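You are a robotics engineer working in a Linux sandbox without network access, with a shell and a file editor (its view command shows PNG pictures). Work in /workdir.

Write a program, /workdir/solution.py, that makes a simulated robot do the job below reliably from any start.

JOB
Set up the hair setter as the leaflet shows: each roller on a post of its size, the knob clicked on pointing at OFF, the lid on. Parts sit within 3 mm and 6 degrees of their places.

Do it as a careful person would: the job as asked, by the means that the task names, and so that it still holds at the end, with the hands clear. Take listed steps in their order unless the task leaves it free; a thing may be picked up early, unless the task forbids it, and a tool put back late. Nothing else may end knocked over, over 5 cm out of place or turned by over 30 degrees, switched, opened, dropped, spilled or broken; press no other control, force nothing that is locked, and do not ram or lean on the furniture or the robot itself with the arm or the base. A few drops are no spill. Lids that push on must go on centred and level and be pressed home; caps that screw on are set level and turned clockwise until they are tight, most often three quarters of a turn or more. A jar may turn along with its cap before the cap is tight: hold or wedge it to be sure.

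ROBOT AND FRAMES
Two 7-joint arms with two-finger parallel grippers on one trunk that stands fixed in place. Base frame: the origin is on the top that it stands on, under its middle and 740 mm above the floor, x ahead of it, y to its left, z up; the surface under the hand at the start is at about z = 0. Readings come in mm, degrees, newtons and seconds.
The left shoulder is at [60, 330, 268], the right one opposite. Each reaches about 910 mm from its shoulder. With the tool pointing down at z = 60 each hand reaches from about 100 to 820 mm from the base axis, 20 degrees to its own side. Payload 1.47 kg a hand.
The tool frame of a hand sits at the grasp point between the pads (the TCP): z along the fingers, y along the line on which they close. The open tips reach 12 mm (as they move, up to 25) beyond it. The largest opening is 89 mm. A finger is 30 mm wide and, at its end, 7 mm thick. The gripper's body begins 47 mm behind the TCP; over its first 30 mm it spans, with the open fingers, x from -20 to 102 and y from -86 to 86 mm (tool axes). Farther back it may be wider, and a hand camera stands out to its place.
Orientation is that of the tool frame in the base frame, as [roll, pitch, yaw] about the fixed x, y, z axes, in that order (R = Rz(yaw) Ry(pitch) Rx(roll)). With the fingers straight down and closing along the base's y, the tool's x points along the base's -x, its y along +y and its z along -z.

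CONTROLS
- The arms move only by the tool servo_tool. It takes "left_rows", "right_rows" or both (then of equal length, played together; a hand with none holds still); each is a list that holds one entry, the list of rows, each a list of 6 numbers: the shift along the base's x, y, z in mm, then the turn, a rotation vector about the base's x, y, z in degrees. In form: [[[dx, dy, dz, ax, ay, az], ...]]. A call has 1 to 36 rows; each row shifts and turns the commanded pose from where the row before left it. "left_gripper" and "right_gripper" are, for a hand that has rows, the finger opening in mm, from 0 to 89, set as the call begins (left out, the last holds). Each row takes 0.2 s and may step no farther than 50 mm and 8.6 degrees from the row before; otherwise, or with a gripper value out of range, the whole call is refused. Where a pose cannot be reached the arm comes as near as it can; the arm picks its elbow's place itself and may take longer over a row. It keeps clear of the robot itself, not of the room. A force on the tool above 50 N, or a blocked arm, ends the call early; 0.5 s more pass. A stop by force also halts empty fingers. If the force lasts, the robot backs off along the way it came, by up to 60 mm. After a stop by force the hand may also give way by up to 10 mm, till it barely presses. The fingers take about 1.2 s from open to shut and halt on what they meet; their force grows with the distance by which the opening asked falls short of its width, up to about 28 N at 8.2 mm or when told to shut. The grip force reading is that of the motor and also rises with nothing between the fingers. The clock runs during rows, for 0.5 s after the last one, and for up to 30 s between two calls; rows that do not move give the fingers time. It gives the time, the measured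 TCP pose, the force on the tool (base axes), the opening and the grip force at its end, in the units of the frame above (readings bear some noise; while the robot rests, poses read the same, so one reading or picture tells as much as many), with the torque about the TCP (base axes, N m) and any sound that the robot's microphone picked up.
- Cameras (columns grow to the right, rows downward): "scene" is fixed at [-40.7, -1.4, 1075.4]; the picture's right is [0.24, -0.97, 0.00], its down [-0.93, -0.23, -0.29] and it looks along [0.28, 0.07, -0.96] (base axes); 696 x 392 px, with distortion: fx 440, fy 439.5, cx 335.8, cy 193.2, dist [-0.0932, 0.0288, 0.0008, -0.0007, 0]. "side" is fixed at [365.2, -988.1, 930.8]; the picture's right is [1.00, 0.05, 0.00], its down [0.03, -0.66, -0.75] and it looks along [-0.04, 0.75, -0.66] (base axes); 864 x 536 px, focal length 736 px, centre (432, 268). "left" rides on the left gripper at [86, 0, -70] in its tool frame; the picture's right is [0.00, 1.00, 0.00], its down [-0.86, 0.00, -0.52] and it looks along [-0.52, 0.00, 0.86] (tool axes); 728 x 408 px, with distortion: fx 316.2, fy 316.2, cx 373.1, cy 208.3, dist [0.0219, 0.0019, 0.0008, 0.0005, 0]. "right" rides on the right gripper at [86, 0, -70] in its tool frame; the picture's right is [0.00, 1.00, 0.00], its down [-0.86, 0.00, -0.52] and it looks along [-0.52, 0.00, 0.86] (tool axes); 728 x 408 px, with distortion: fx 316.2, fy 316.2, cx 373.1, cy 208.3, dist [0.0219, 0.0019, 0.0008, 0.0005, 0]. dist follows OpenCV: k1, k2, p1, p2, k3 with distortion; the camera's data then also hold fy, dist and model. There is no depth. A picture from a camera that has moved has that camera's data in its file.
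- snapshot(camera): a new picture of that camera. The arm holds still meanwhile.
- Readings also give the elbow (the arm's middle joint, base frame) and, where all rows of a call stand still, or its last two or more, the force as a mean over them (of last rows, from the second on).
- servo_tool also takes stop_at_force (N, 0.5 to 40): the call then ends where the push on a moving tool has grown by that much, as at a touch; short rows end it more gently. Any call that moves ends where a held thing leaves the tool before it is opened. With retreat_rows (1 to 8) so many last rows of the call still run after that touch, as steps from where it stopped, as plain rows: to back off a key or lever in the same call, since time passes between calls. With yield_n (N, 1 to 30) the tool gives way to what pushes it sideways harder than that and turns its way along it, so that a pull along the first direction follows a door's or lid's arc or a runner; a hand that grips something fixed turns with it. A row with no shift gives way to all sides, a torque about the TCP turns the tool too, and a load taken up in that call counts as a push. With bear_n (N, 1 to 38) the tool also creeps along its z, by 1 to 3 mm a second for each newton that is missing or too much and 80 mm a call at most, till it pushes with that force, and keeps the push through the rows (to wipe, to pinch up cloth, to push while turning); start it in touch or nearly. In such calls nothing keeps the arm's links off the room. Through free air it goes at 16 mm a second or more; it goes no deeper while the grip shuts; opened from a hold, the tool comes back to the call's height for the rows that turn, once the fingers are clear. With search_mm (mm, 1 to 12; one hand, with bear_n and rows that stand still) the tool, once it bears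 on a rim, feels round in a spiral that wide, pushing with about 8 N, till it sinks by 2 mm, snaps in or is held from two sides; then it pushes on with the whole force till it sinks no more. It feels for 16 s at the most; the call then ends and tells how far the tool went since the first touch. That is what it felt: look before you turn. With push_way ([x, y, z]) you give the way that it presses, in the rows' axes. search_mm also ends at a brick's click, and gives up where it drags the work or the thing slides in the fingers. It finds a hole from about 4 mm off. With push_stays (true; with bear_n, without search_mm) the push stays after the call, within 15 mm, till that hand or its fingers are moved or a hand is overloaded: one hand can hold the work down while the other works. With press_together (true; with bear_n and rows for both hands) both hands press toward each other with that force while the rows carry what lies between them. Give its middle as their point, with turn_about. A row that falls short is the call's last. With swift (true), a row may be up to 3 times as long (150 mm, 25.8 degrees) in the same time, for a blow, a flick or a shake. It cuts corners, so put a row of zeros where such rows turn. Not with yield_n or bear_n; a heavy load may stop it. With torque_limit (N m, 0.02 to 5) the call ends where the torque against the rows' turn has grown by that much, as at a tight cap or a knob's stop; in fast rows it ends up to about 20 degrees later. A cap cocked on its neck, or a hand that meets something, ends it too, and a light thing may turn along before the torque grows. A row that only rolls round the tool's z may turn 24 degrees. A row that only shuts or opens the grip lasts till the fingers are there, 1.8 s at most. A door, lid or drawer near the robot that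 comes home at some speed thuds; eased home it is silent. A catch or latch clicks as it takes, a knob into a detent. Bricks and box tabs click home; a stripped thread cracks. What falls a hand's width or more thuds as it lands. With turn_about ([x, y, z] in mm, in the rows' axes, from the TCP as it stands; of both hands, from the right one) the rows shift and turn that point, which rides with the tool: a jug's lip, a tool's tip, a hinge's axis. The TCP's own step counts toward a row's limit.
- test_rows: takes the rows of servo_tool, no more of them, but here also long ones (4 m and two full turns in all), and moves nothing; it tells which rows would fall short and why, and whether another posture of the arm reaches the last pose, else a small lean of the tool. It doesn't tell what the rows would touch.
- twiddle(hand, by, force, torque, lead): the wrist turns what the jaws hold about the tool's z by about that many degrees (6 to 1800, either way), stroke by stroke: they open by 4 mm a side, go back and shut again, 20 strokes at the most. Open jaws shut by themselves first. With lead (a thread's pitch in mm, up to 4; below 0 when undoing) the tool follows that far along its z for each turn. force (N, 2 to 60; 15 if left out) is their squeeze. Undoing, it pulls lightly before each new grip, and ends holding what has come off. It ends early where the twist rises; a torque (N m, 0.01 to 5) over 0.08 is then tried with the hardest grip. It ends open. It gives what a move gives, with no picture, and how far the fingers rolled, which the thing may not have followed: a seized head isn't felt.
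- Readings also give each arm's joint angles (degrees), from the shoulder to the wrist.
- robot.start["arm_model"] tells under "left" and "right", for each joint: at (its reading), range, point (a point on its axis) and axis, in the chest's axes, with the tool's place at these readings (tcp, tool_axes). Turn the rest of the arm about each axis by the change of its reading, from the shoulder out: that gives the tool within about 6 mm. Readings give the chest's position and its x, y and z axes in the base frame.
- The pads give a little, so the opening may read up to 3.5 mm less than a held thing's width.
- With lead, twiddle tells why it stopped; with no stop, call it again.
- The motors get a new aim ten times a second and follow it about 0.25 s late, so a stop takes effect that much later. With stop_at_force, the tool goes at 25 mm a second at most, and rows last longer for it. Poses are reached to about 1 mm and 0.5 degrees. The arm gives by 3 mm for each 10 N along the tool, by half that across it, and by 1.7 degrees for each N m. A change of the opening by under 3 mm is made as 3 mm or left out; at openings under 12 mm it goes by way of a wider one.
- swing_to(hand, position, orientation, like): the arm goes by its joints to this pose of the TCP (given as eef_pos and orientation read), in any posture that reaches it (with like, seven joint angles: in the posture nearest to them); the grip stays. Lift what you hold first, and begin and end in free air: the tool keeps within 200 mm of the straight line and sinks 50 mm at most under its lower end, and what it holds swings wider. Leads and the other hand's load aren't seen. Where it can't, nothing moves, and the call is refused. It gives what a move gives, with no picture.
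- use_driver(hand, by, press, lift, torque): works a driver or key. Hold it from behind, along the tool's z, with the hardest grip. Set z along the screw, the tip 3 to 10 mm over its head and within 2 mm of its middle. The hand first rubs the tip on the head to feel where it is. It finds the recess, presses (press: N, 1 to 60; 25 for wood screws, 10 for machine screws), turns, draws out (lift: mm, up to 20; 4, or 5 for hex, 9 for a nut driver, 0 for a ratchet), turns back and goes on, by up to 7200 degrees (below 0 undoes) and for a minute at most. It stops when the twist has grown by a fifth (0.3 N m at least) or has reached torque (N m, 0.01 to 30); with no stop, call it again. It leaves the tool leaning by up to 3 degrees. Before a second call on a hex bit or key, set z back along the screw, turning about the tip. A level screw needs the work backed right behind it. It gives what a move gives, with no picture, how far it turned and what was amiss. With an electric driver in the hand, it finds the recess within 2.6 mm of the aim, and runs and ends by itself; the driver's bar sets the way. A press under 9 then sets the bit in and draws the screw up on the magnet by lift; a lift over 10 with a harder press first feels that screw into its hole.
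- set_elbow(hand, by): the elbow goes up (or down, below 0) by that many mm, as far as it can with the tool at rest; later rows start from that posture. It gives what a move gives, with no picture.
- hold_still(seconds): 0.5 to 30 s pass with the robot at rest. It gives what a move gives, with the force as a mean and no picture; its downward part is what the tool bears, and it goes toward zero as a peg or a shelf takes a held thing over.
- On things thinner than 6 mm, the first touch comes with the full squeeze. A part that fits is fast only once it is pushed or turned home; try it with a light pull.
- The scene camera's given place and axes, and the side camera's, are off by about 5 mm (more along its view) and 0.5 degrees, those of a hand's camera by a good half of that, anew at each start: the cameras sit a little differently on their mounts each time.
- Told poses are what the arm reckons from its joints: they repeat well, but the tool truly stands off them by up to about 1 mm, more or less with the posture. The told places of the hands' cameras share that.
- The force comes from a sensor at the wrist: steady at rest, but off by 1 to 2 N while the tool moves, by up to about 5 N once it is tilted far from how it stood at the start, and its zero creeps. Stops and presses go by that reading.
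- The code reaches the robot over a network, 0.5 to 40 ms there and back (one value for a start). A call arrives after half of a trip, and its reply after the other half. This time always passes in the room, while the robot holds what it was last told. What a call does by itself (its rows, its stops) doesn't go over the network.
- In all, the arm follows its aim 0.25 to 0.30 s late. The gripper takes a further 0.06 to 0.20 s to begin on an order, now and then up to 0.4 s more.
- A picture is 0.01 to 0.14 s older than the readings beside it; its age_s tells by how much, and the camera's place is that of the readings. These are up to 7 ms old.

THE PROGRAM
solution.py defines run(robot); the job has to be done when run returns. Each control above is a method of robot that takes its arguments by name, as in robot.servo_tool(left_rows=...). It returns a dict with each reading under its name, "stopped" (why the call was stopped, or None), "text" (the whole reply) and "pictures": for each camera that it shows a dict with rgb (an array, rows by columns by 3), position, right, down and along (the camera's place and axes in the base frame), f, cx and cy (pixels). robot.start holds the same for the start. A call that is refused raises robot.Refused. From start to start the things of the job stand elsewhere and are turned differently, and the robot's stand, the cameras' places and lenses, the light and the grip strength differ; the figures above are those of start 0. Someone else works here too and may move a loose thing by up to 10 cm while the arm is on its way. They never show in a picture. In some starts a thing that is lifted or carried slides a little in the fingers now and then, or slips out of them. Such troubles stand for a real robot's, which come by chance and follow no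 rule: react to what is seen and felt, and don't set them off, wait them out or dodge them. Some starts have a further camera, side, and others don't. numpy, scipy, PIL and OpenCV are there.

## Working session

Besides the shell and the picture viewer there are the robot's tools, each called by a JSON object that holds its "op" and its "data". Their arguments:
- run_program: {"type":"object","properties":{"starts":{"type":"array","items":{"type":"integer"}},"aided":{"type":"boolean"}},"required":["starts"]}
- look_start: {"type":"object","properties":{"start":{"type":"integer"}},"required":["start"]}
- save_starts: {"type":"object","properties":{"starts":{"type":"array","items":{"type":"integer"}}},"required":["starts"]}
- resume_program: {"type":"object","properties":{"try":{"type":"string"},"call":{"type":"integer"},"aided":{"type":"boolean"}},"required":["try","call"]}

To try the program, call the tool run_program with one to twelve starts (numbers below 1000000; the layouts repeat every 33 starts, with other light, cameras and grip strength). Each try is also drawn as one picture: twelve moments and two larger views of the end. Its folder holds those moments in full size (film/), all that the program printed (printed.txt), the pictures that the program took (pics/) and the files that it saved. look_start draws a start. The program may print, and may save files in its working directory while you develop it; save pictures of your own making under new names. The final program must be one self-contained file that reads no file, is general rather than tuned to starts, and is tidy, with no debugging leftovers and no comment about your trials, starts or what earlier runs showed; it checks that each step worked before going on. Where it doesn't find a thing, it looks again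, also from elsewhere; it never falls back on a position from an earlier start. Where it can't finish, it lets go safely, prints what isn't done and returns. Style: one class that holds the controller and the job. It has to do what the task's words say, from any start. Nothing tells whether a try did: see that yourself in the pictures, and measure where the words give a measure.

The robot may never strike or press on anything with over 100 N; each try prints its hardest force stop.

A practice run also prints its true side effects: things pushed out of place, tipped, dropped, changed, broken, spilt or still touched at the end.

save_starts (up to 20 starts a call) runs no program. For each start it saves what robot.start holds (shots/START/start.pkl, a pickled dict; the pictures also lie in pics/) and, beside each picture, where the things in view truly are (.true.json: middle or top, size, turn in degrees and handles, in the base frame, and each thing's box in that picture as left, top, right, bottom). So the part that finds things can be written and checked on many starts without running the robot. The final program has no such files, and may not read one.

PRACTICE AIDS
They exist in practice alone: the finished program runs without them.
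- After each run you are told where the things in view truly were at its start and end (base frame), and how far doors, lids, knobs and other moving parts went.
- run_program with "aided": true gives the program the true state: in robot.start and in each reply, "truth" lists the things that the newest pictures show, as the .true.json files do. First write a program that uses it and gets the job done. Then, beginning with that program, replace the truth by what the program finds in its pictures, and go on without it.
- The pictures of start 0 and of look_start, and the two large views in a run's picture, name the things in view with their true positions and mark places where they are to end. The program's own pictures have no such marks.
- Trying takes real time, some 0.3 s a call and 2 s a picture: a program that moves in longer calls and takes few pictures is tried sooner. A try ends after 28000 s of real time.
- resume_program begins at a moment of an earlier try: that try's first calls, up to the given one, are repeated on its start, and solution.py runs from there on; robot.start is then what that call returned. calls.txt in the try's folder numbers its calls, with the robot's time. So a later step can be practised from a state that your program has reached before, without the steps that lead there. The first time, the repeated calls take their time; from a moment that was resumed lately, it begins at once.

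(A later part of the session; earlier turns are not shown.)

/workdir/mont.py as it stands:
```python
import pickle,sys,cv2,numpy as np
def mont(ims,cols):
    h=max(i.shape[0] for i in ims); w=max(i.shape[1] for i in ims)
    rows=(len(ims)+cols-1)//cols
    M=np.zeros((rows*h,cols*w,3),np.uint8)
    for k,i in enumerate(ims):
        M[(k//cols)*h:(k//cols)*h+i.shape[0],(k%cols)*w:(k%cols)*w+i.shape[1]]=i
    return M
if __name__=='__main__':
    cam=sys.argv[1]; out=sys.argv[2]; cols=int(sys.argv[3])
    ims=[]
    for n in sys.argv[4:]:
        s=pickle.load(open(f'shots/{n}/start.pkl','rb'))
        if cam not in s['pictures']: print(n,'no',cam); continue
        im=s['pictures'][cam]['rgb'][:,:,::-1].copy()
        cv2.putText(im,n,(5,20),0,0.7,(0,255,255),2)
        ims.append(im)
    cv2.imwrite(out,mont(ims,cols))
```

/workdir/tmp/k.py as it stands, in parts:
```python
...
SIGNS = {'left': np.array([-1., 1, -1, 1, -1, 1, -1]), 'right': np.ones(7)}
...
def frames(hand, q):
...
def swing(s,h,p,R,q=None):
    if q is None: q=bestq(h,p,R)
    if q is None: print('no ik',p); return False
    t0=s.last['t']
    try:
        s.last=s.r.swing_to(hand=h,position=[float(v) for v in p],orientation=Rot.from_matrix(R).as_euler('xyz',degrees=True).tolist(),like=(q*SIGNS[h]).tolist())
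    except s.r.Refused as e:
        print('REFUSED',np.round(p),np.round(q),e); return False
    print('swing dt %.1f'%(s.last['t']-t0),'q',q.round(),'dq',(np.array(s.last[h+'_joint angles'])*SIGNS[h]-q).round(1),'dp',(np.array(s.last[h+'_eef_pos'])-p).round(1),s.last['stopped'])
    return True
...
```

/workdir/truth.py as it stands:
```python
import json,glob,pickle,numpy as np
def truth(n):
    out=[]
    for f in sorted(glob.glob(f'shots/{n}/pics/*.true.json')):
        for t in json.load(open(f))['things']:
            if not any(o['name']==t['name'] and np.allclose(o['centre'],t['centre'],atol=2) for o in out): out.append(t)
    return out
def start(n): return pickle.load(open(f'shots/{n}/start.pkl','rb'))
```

View /workdir/tmp/b.png

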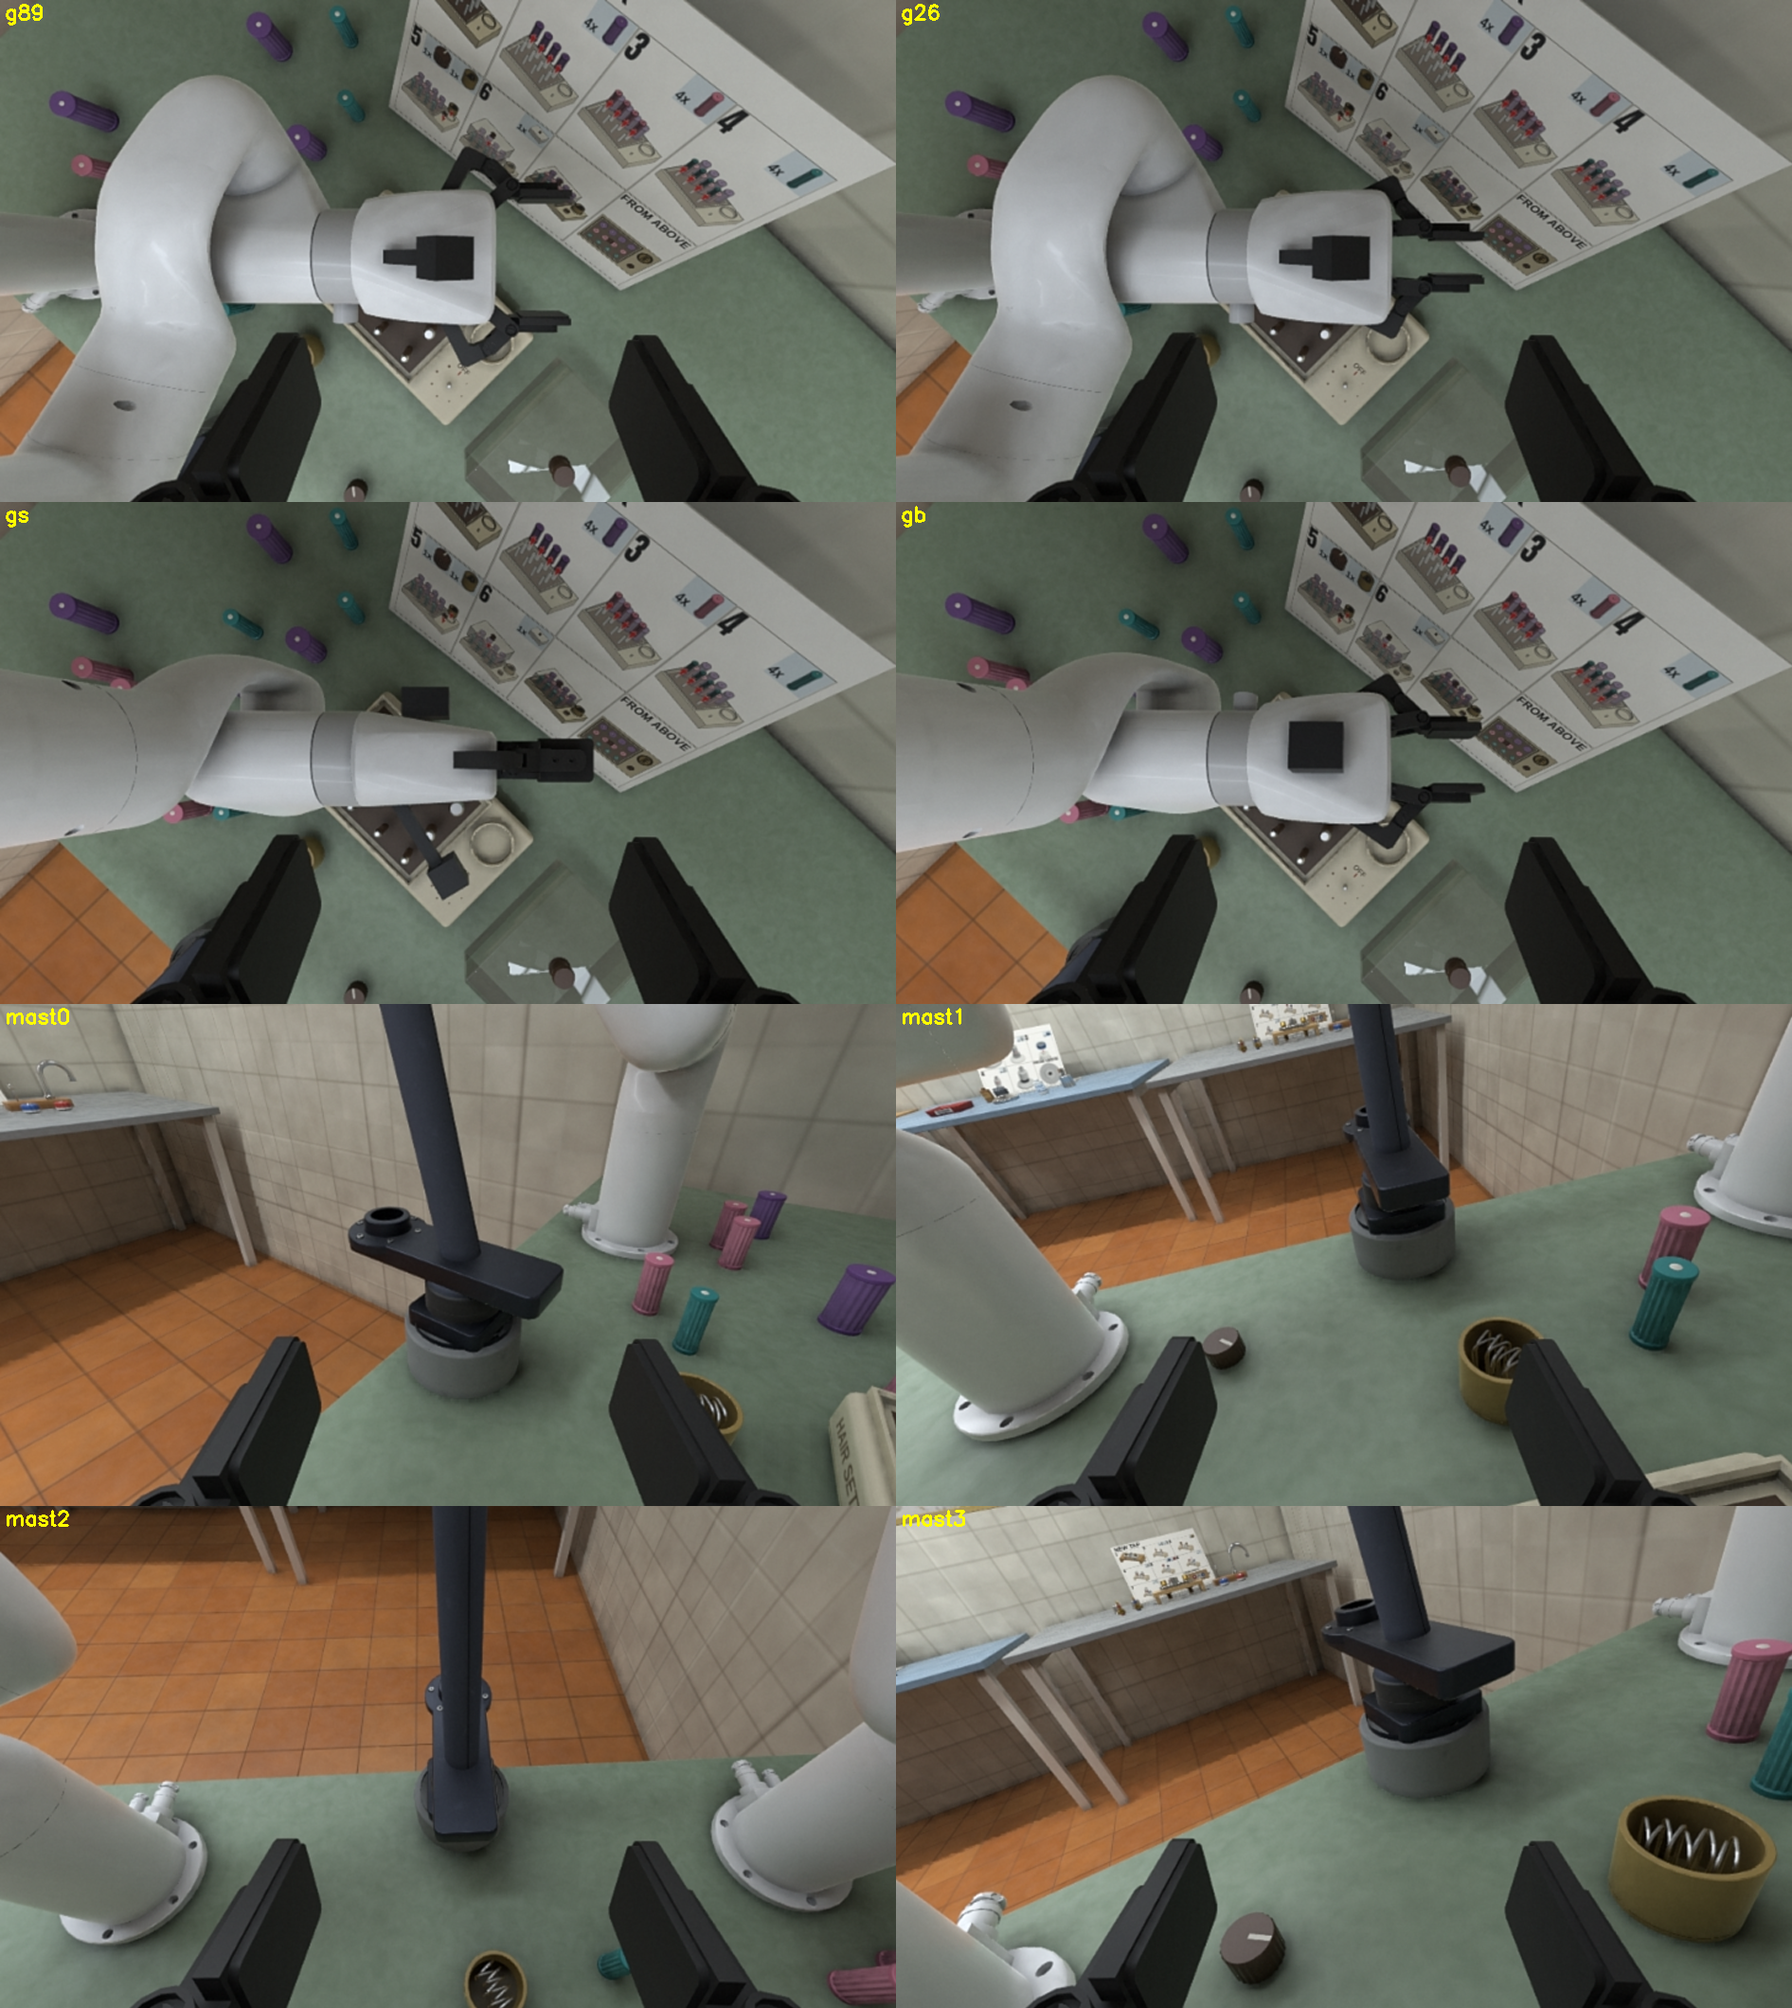

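```bash
cd /workdir; cat > cam0.py <<'E'
import numpy as np, cv2, pickle
class Cam:
    def __init__(s,d):
        s.rgb=d['rgb']; s.c=np.array(d['position'],float)
        R=np.array([d['right'],d['down'],d['along']],float); u,_,v=np.linalg.svd(R); s.R=u@v
        s.K=np.array([[d['f'],0,d['cx']],[0,d.get('fy',d['f']),d['cy']],[0,0,1.]]); s.d=np.array(d.get('dist',np.zeros(5)),float)
    def proj(s,P):
        P=np.asarray(P,float); X=(P-s.c)@s.R.T; z=np.maximum(X[...,2],1e-3); x=X[...,0]/z; y=X[...,1]/z
        r=x*x+y*y; k1,k2,p1,p2,k3=s.d; g=1+k1*r+k2*r*r+k3*r**3
        return np.stack([s.K[0,0]*(x*g+2*p1*x*y+p2*(r+2*x*x))+s.K[0,2],s.K[1,1]*(y*g+p1*(r+2*y*y)+2*p2*x*y)+s.K[1,2]],-1)
    def ray(s,uv):
        n=cv2.undistortPoints(np.array(uv,float).reshape(-1,1,2),s.K,s.d).reshape(-1,2)
        d=np.c_[n,np.ones(len(n))]@s.R
        return (d/np.linalg.norm(d,axis=1,keepdims=True)).reshape(np.shape(uv)[:-1]+(3,))
    def atz(s,uv,z):
        d=s.ray(uv); return s.c+d*((z-s.c[2])/d[...,2:])
    def plane(s,o,a,b,ra,rb,res):
        A,B=np.meshgrid(np.arange(ra[0],ra[1],res),np.arange(rb[0],rb[1],res))
        uv=s.proj(np.array(o)+A[...,None]*np.array(a)+B[...,None]*np.array(b)).astype(np.float32)
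        return cv2.remap(s.rgb,uv[...,0],uv[...,1],cv2.INTER_CUBIC)
def load(f): return Cam(list(pickle.load(open(f,'rb'))['pictures'].values())[0])
def tri(obs):
    A=0;b=0
    for c,uv in obs:
        d=c.ray(uv); M=np.eye(3)-np.outer(d,d); A=A+M; b=b+M@c.c
    return np.linalg.solve(A,b)
def grid(im,ra,rb,res,step):
    im=im[:,:,::-1].copy(); o=im.copy()
    for a in range(int(np.ceil(ra[0]/step))*step,int(ra[1]),step):
        x=int(round((a-ra[0])/res)); cv2.line(o,(x,0),(x,9999),(0,255,255),1)
    for a in range(int(np.ceil(rb[0]/step))*step,int(rb[1]),step):
        x=int(round((a-rb[0])/res)); cv2.line(o,(0,x),(9999,x),(0,255,255),1)
    im=cv2.addWeighted(im,0.75,o,0.25,0)
    for a in range(int(np.ceil(ra[0]/step))*step,int(ra[1]),step): cv2.putText(im,str(a),(int((a-ra[0])/res),12),0,0.4,(0,255,255))
    for a in range(int(np.ceil(rb[0]/step))*step,int(rb[1]),step): cv2.putText(im,str(a),(0,int((a-rb[0])/res)),0,0.4,(0,255,255))
    return im
E
cat > t1.py <<'E'
from cam0 import *
import sys; sys.path.insert(0,'tmp')
from k import *
from mont import mont
D='runs/004_start0/'
m=[load(D+f'mast{k}.pkl') for k in range(4)]
print(tri([(m[0],(434,241)),(m[3],(442,134)),(m[2],(353,265))]),tri([(m[0],(458,214)),(m[3],(502,109)),(m[2],(404,265))]))
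g=lambda im:(255*(im/255.)**0.55).astype(np.uint8)
ims=[]
for n,ax in(('g89',1),('g40',1),('g26',1),('gs',0)):
    c=load(D+n+'.pkl'); st=pickle.load(open(D+'state'+n+'.pkl','rb'))
    p,R=frames('left',np.array(st['left_joint angles'])*SIGNS['left']); p=p[-1];R=R[-1]
    off=R[:,0]*(10 if ax==1 else 0)
    ra,rb=(-170,40),(-110,110)
    ims.append(grid(g(c.plane(p+off,R[:,2],R[:,ax],ra,rb,0.35)),ra,rb,0.35,20))
ra,rb=(-120,120),(-220,20)
ims.append(grid(g(m[0].plane([0,0,0],[1,0,0],[0,0,-1],ra,rb,0.4)),ra,rb,0.4,20))
ims.append(grid(g(m[1].plane([0,0,0],[0,1,0],[0,0,-1],ra,rb,0.4)),ra,rb,0.4,20))
cv2.imwrite('tmp/a.png',mont(ims,3))
E
python3 t1.py
```

```text
[ 72.15945154 -23.87636658 103.6289175 ] [ 73.00150071  26.93854027 103.39078323]
```

View /workdir/tmp/a.png

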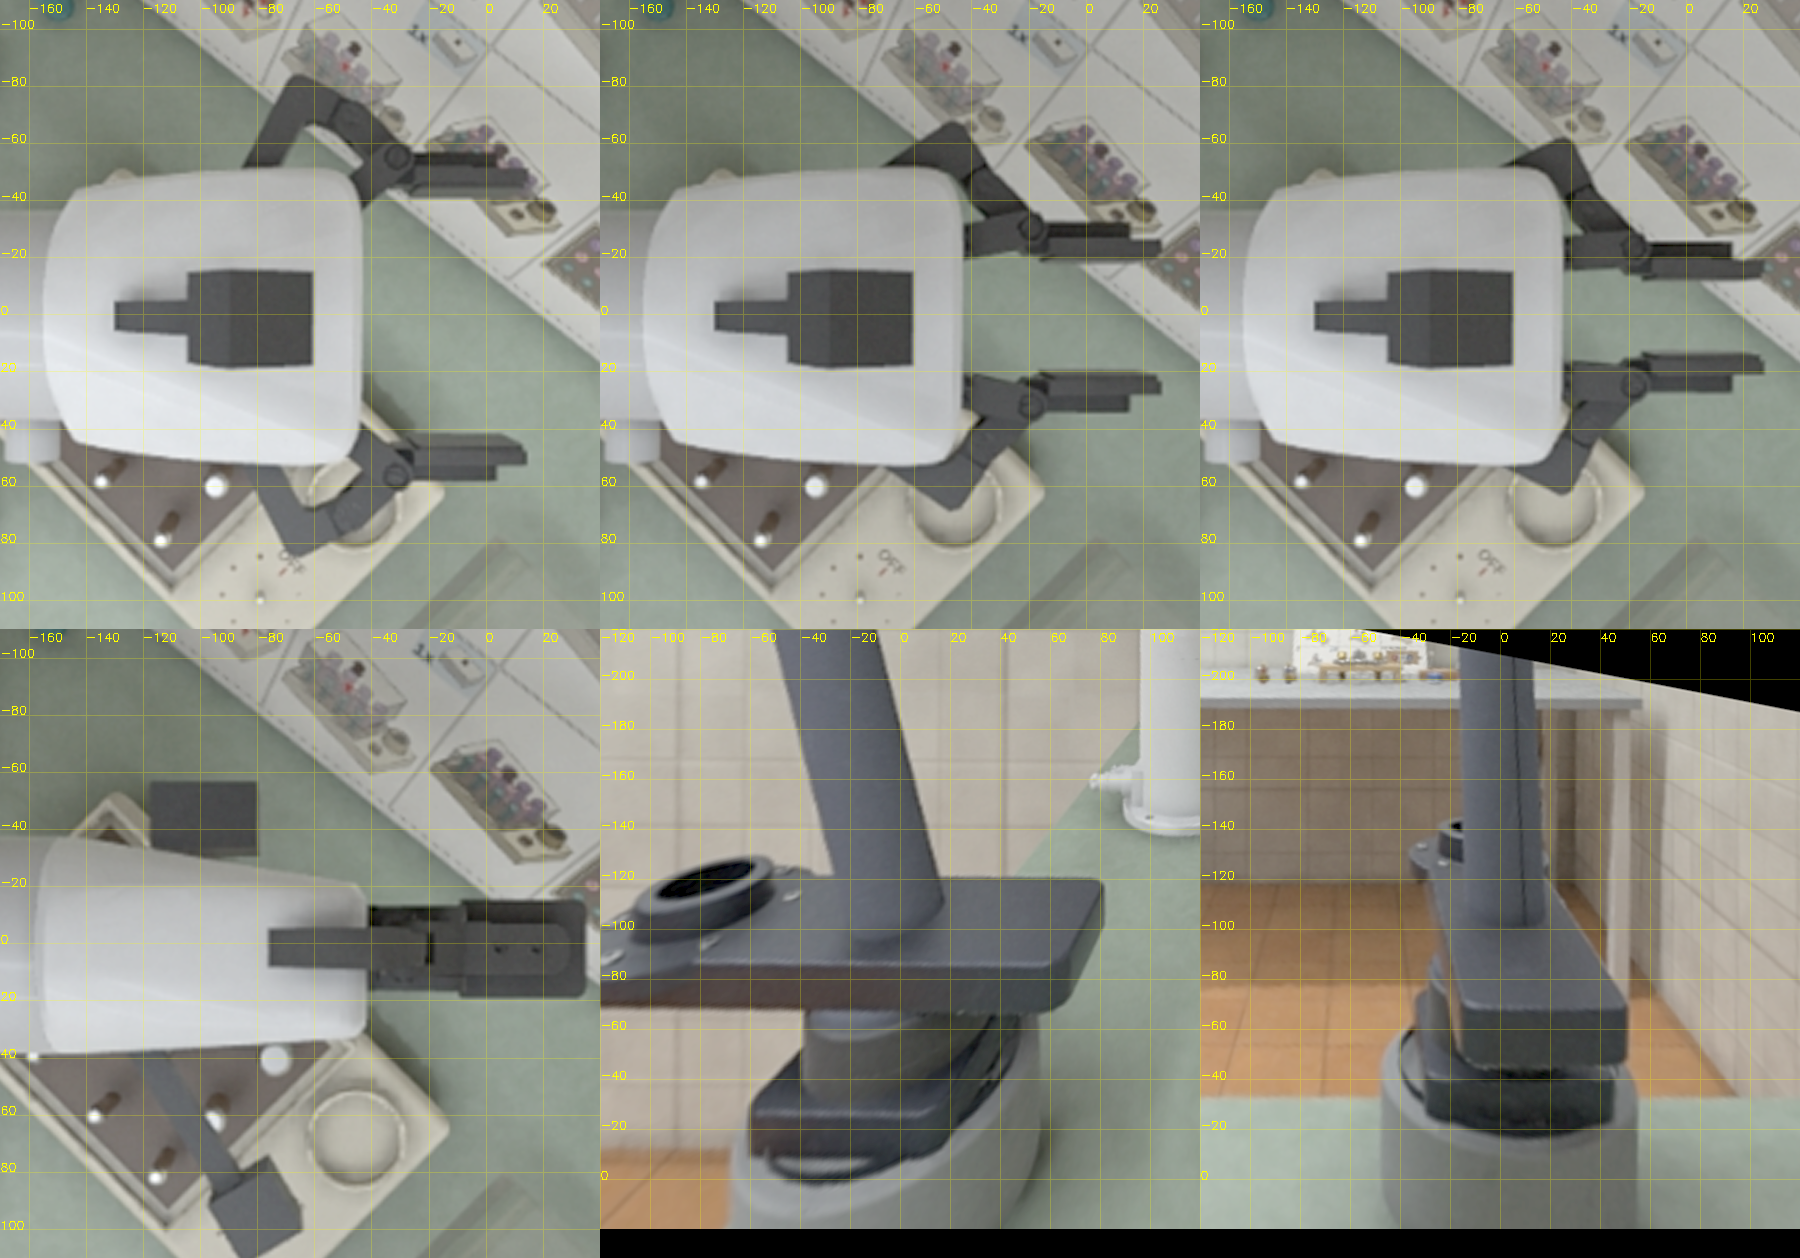

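```bash
cd /workdir; cat > t2.py <<'E'
from cam0 import *
from mont import mont
np.set_printoptions(precision=1,suppress=True)
D='runs/003_start0/'
c=[load(D+f'base{k}.pkl') for k in range(6)]
a=np.radians(-91);ex=np.array([np.cos(a),np.sin(a),0]);ey=np.array([-np.sin(a),np.cos(a),0]);o=np.array([342,-48,0.])
def T(*obs):
    P=tri([(c[k],((x-1019*(k%2))/1.4,(y-571*(k//2))/1.4)) for k,x,y in obs])-o
    return np.array([P@ex,P@ey,P[2]])
print('tick',T((0,373,251),(1,1382,256),(2,238,818),(3,1545,815),(4,523,1461),(5,1522,1450)))
print('shaft top',T((1,1377,222),(2,222,773),(3,1546,763),(4,522,1434),(5,1565,1444)))
print('plate corner',T((0,437,185),(1,1459,183),(2,336,724),(3,1659,704),(4,654,1355)))
print('rim corner',T((0,419,172),(1,1443,165),(2,313,702),(3,1644,678),(4,633,1333)))
print('small0',T((1,1484,205),(2,340,745),(3,1775,722),(4,762,1492)))
print('small1',T((1,1574,206),(2,461,747),(3,1930,722),(4,921,1495)))
print('small3',T((1,1754,210),(2,703,751),(0,711,255)))
print('med0',T((1,1481,286),(2,338,855),(3,1772,858),(4,862,1590)))
print('large1',T((1,1570,379),(2,458,977),(3,1921,1015),(0,540,372)))
ims=[]
ra,rb=(-150,150),(-95,95)
for k in (1,2):
    ims.append(grid(c[k].plane(o+[0,0,38],ex,ey,ra,rb,0.25),ra,rb,0.25,10))
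cv2.imwrite('tmp/a.png',mont(ims,1))
E
python3 t2.py
```

```text
tick [100.7 -18.6  42.6]
shaft top [100.9 -38.1  53.3]
plate corner [ 53.8 -65.2  42.1]
rim corner [ 62.9 -74.5  46.6]
small0 [ 31.2 -42.2  92.2]
small1 [-14.8 -42.4  92.4]
small3 [-107.3  -43.3   91.5]
med0 [ 23.7  -5.5 104.4]
large1 [-15.   46.3  89.9]
```

View /workdir/tmp/a.png

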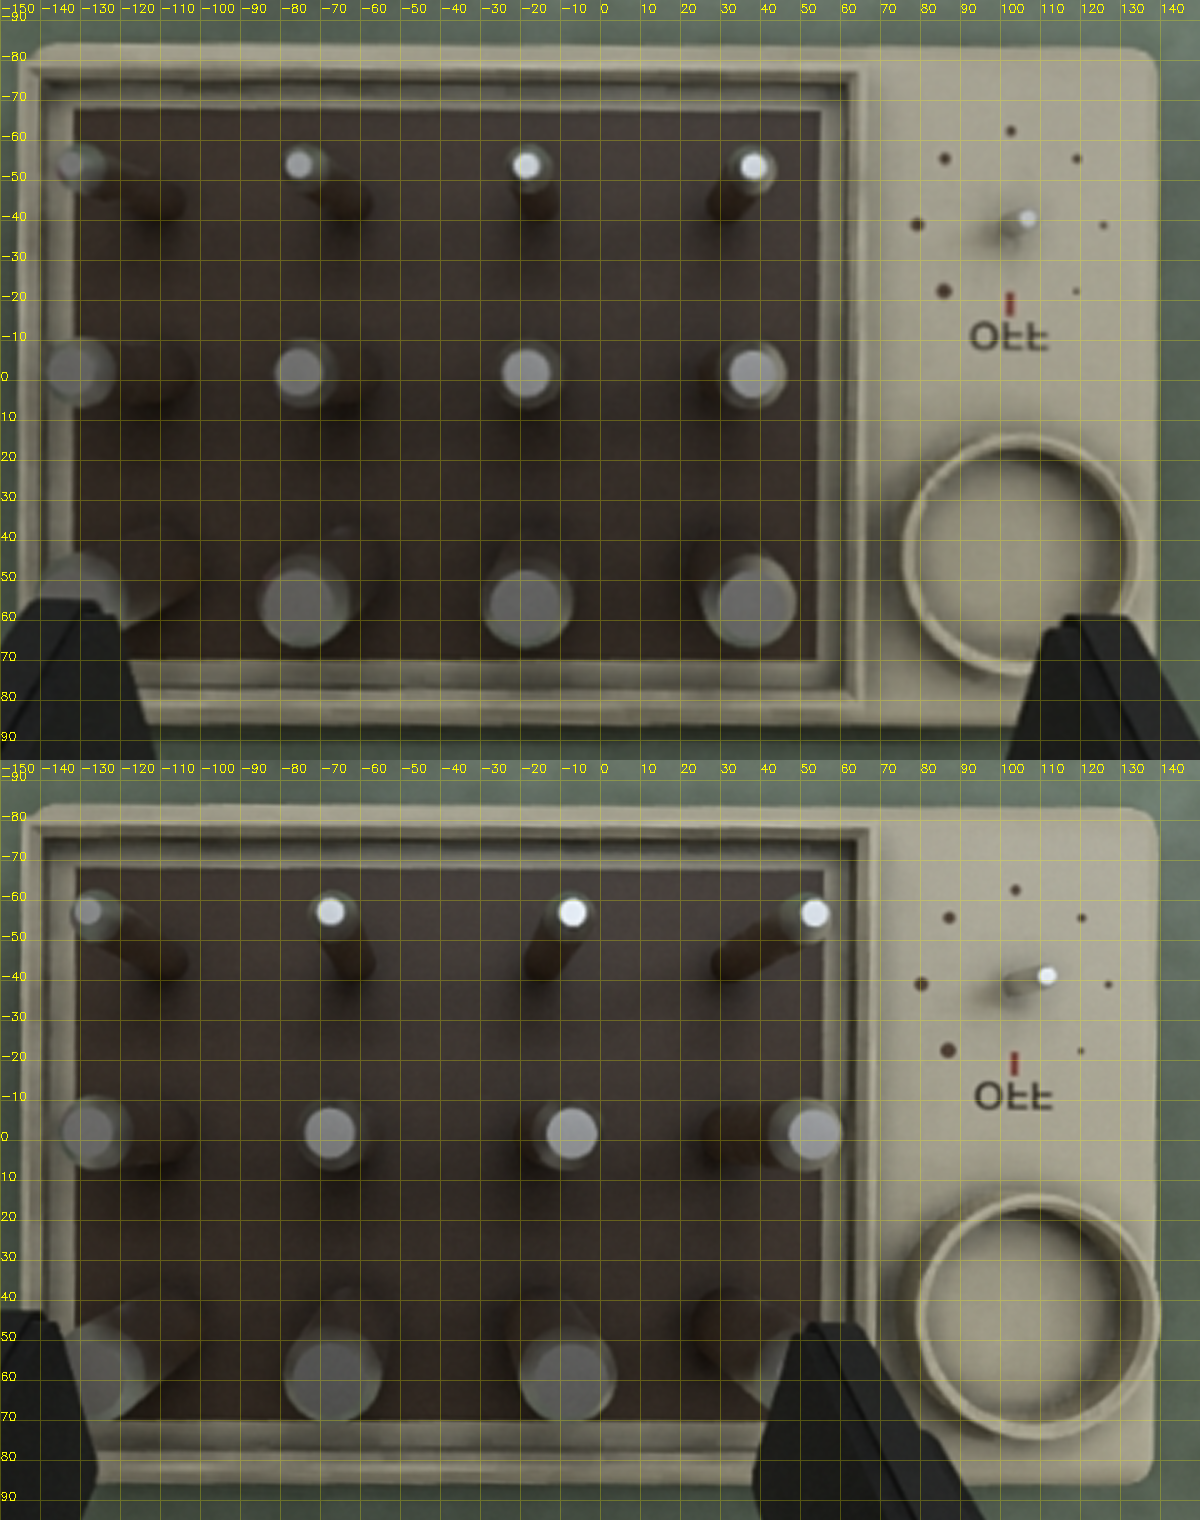

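```bash
cd /workdir; cat > t3.py <<'E'
from cam0 import *
from truth import *
from mont import mont
ims=[]
ra,rb=(-1100,1000),(-1000,300)
for n in (0,5,7,9,10,14,19,21,26,28,31,20):
    s=start(n); c=Cam(s['pictures']['scene'])
    im=grid(c.plane([0,0,0],[0,-1,0],[-1,0,0],ra,rb,3.2),ra,rb,3.2,200); cv2.putText(im,str(n),(40,40),0,1,(0,0,255),2); ims.append(im)
cv2.imwrite('tmp/a.png',mont(ims,3))
s=start(0); sc=Cam(s['pictures']['scene']); sd=Cam(s['pictures']['side']); r=Cam(s['pictures']['right']); l=Cam(s['pictures']['left'])
D='runs/003_start0/'
l3=load(D+'leaf3.pkl')
print('bottom',r.atz((251,203),0),sd.atz((577,393),0),r.atz((629,167),0),l.atz((313,193),0),'back foot',sd.atz((694,387),0),l.atz((338,294),0))
print('top',tri([(sd,(626,112)),(l3,(727-120/1.4,407-140/1.4))]))
g=load('runs/004_start0/g89.pkl')
print('top',tri([(sd,(710,265)),(g,(912/1.25,168/1.25))]))
print('wall foot',sd.atz((748,535),0),sd.atz((622,130),0),l.atz((350,319),0),l.atz((580,316),0),l.atz((720,15),0))
E
python3 t3.py
```

```text
bottom [ 558.0238795 -232.1113362    0.       ] [ 559.43872226 -227.274846      0.        ] [511.65027421 193.94366981   0.        ] [503.83077169 174.65285121   0.        ] back foot [ 749.13295023 -205.48824573    0.        ] [697.51943567 198.31672991   0.        ]
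top [653.37865665 200.68103809 267.36460624]
top [ 703.33565097 -218.08550185  269.29127556]
wall foot [ 7.66892561e+02 -4.60481268e+02 -1.13686838e-13] [746.59870603 589.23947146   0.        ] [759.60042208 216.37312407   0.        ] [748.21535951 620.67851587   0.        ] [299.64703652 607.62442292   0.        ]
```

View /workdir/tmp/a.png

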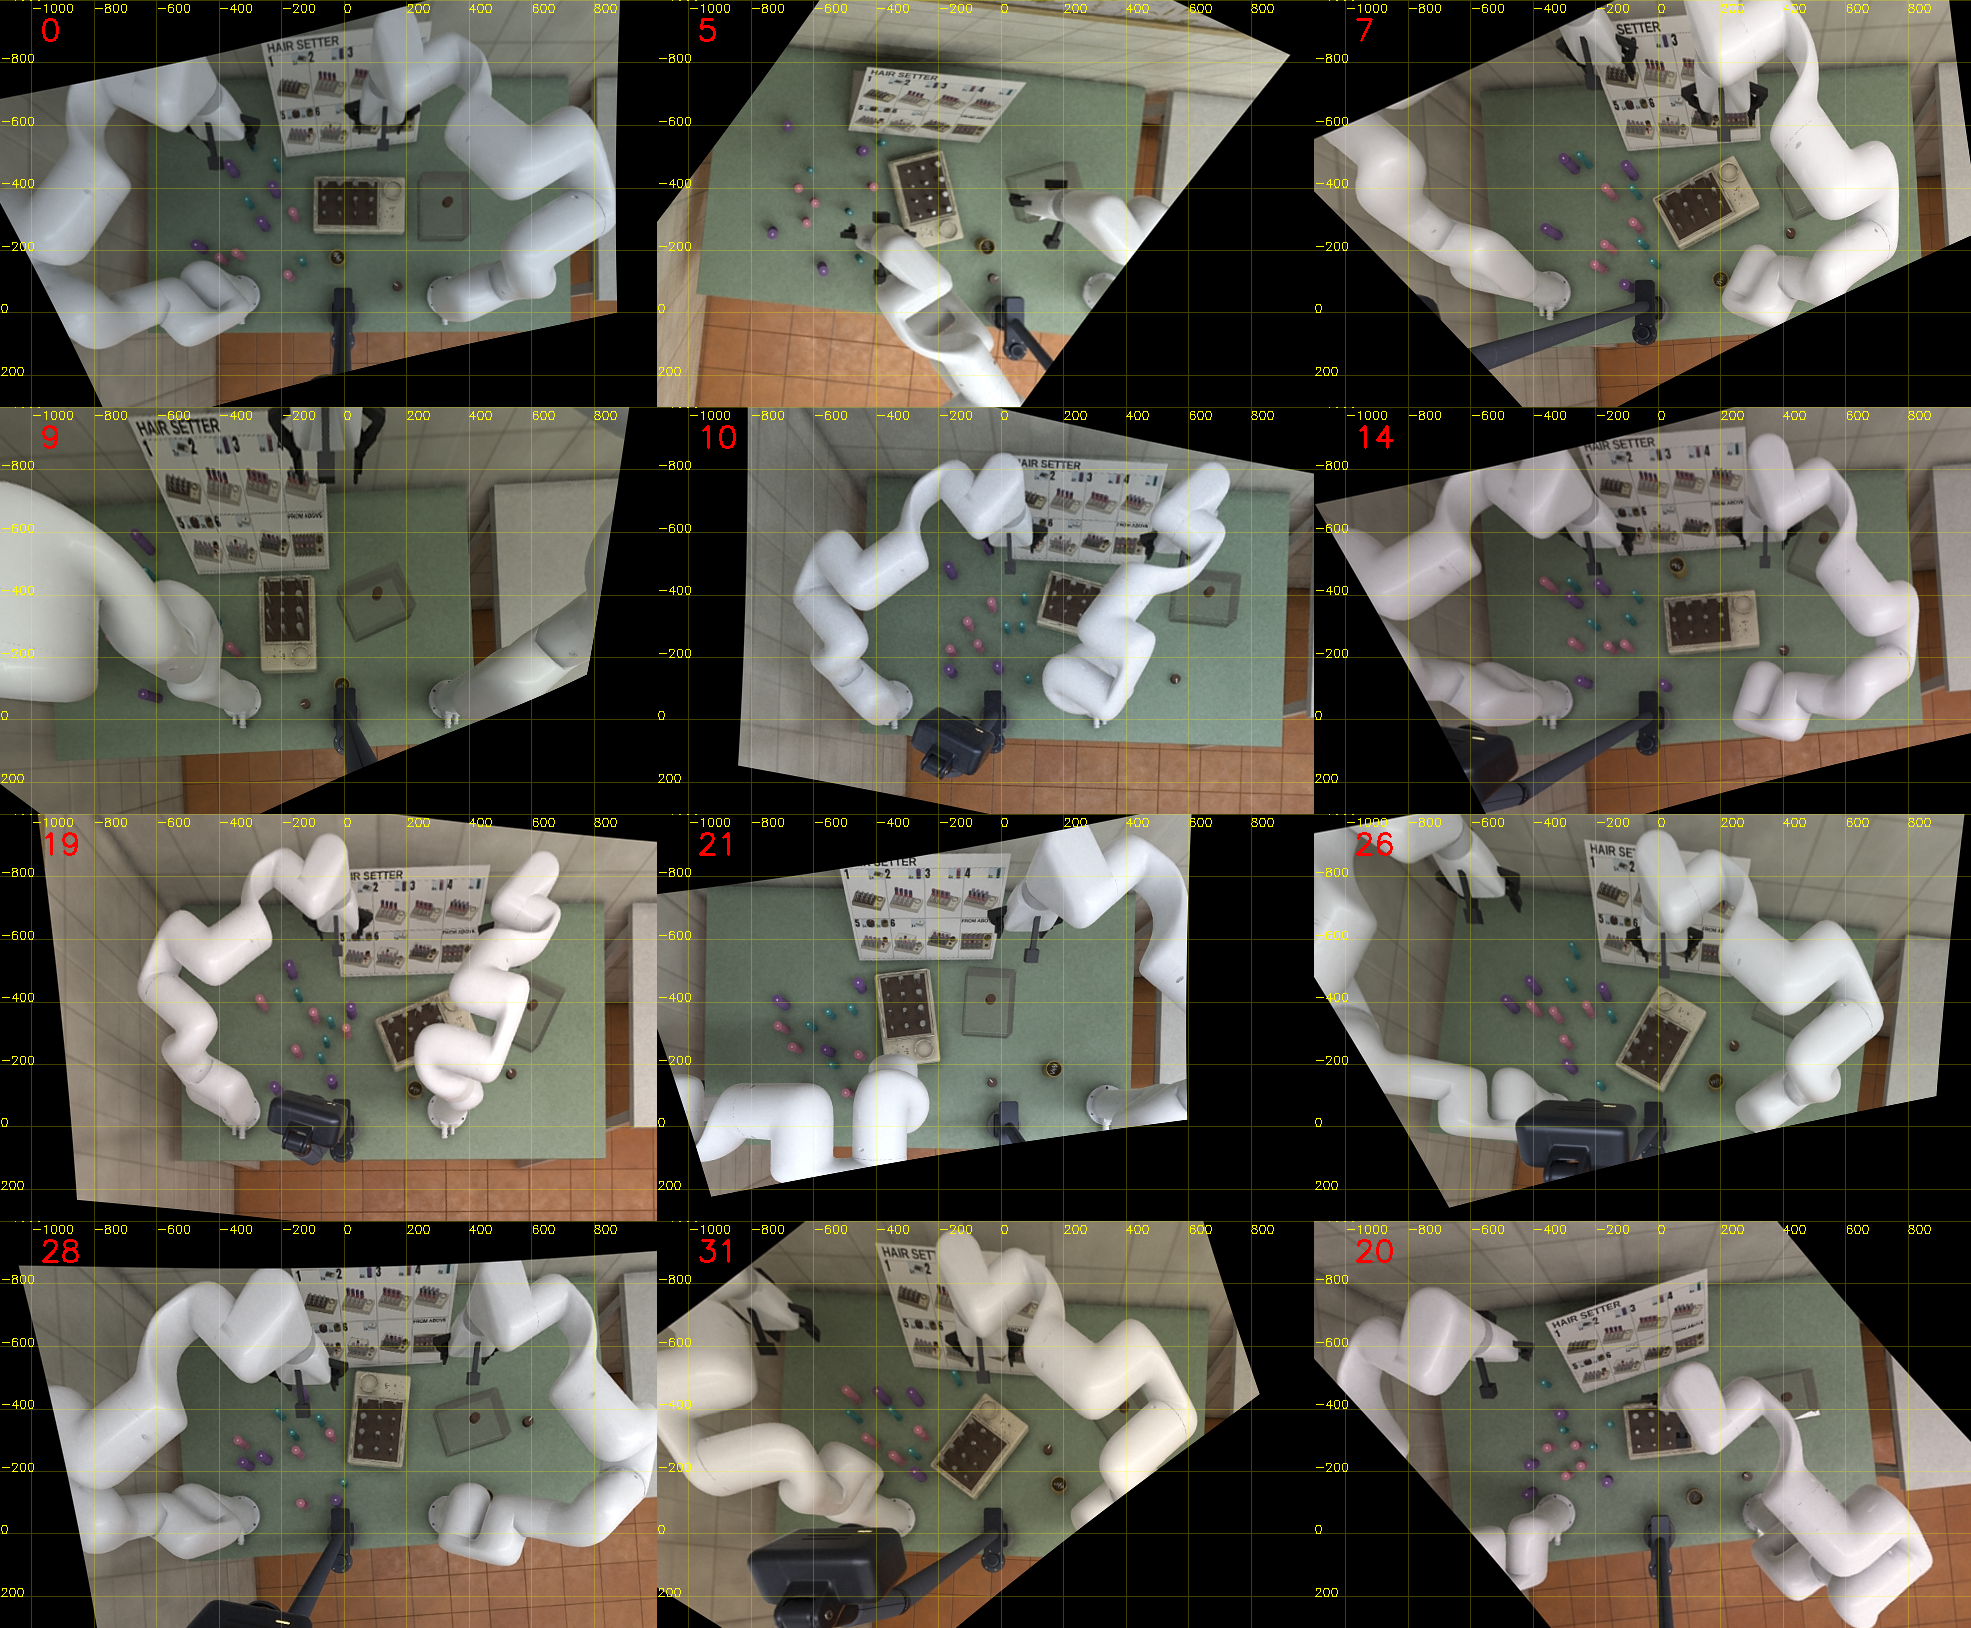

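```bash
cd /workdir; cat > t4.py <<'E'
from cam0 import *
from truth import *
from mont import mont
import sys; sys.path.insert(0,'tmp')
from k import *
views=[]
def add(pic,st,hands=('left','right')):
    c=Cam(pic); im=cv2.GaussianBlur(c.rgb.astype(np.float32),(0,0),0.7)+3
    g=np.log(im[...,1])-0.5*np.log(im[...,0]*im[...,2]); o=np.log(im[...,0]/im[...,2])
    bg=(g>0.11)|(o>0.7)
    for h in hands:
        views.append((c,bg,frames(h,np.array(st[h+'_joint angles'])*SIGNS[h])))
for n in range(40):
    s=start(n)
    for cam in ('scene','side'): add(s['pictures'][cam],s)
D='runs/004_start0/'
L=lambda f:pickle.load(open(D+f+'.pkl','rb'))
for a,b in (('side0','state0'),('scene0','state0'),('side1','stategb'),('scene1','stategb')): add(list(L(a)['pictures'].values())[0],L(b))
for a in ('g89','gs'): add(list(L(a)['pictures'].values())[0],L('state'+a),('left',))
rng={0:(-160,80),1:(-80,240),2:(-140,80),3:(-80,240),4:(-220,80),5:(-80,120)}
ims=[]
for k in range(6):
    xs=np.arange(-140,141,5);zs=np.arange(rng[k][0],rng[k][1],5)
    G=np.stack(np.meshgrid(xs,xs,zs,indexing='ij'),-1).reshape(-1,3).astype(float)
    cnt=np.zeros(len(G))
    for c,bg,(p,R) in views:
        al=np.where(cnt<2)[0]
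        P=G[al]@R[k].T+p[k]; uv=np.round(c.proj(P)).astype(int); X=(P-c.c)@c.R.T
        ok=(uv[:,0]>=0)&(uv[:,1]>=0)&(uv[:,0]<bg.shape[1])&(uv[:,1]<bg.shape[0])&(X[:,2]>0.55*np.linalg.norm(X,axis=1))
        cnt[al[ok]]+=bg[uv[ok,1],uv[ok,0]]
    V=(cnt<2).reshape(len(xs),len(xs),len(zs)); np.save(f'tmp/hull{k}.npy',V)
    for ax in (1,0):
        im=np.clip(V.sum(ax).T*9,0,255).astype(np.uint8); im=cv2.resize(im,None,fx=6,fy=6,interpolation=cv2.INTER_NEAREST)
        im=grid(np.dstack([im]*3),(-142.5,142),(zs[0]-2.5,zs[-1]),5/6,40); cv2.putText(im,f'L{k+1} '+'yx'[ax]+'z',(40,40),0,0.7,(0,0,255),2); ims.append(im)
cv2.imwrite('tmp/a.png',mont(ims[0::2]+ims[1::2],6))
E
python3 t4.py
```

```text
(no output)
```

View /workdir/tmp/a.png

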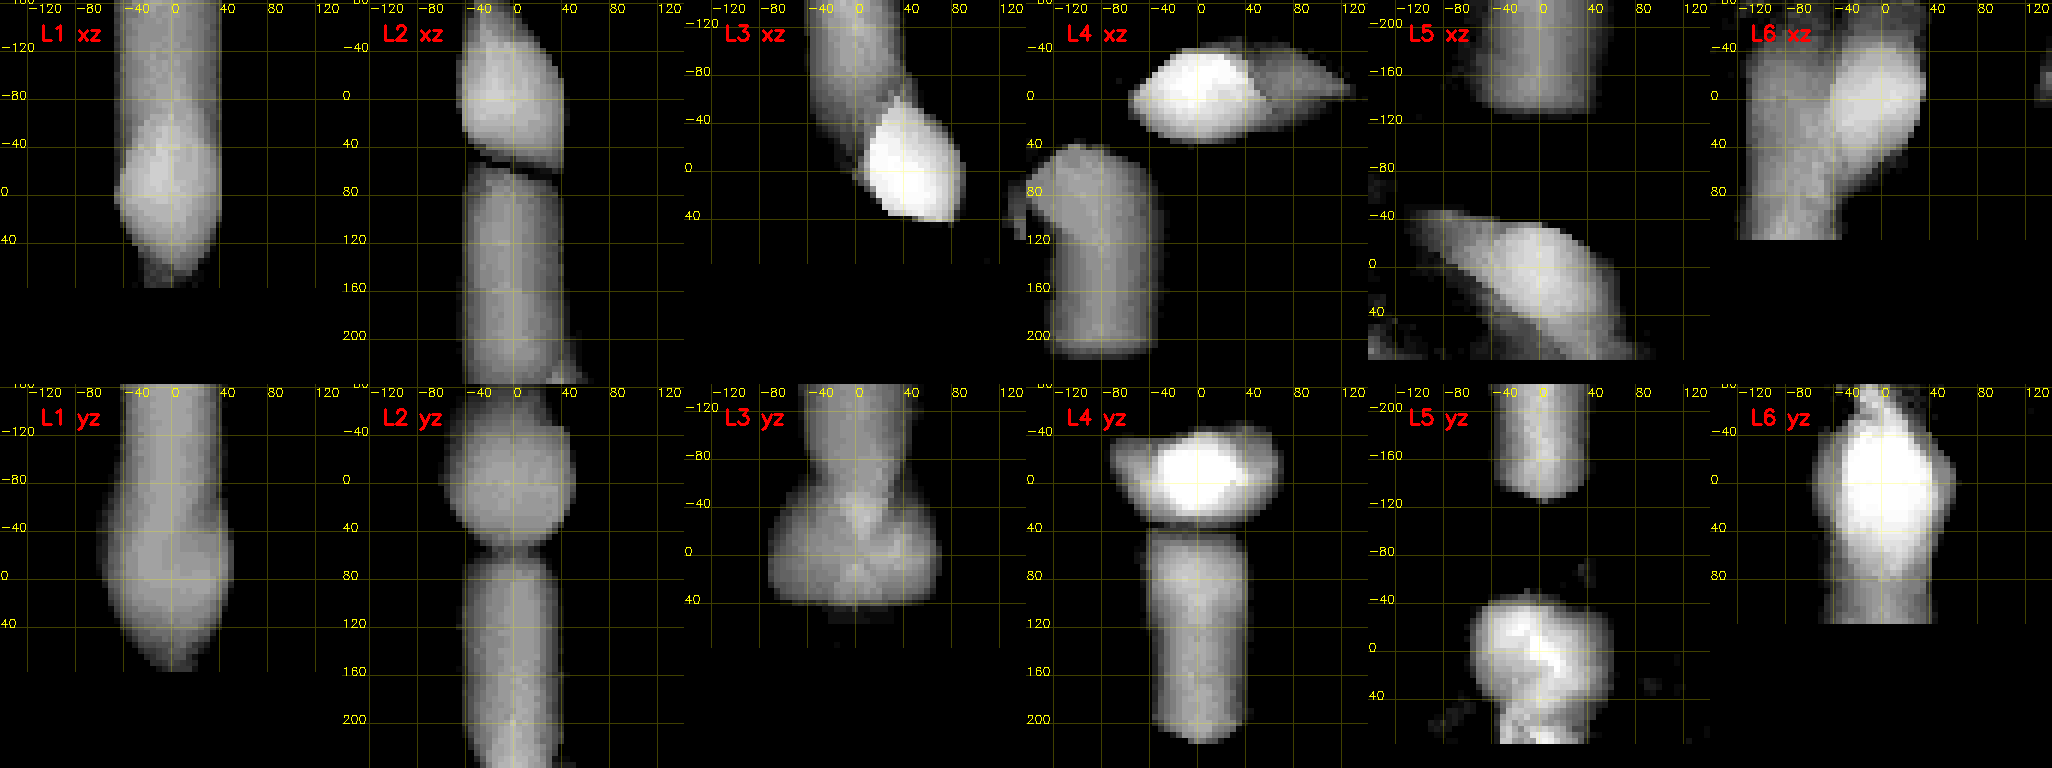

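```bash
cd /workdir; sed -i "s/views.append((c,bg,frames(h,np.array(st\[h+'_joint angles'\])\*SIGNS\[h\])))/p,R=frames(h,np.array(st[h+'_joint angles'])*SIGNS[h]); views.append((c,bg,(p,R@np.diag([1,-1 if h=='left' else 1,1]))))/" t4.py; python3 t4.py
```

```text
(no output)
```

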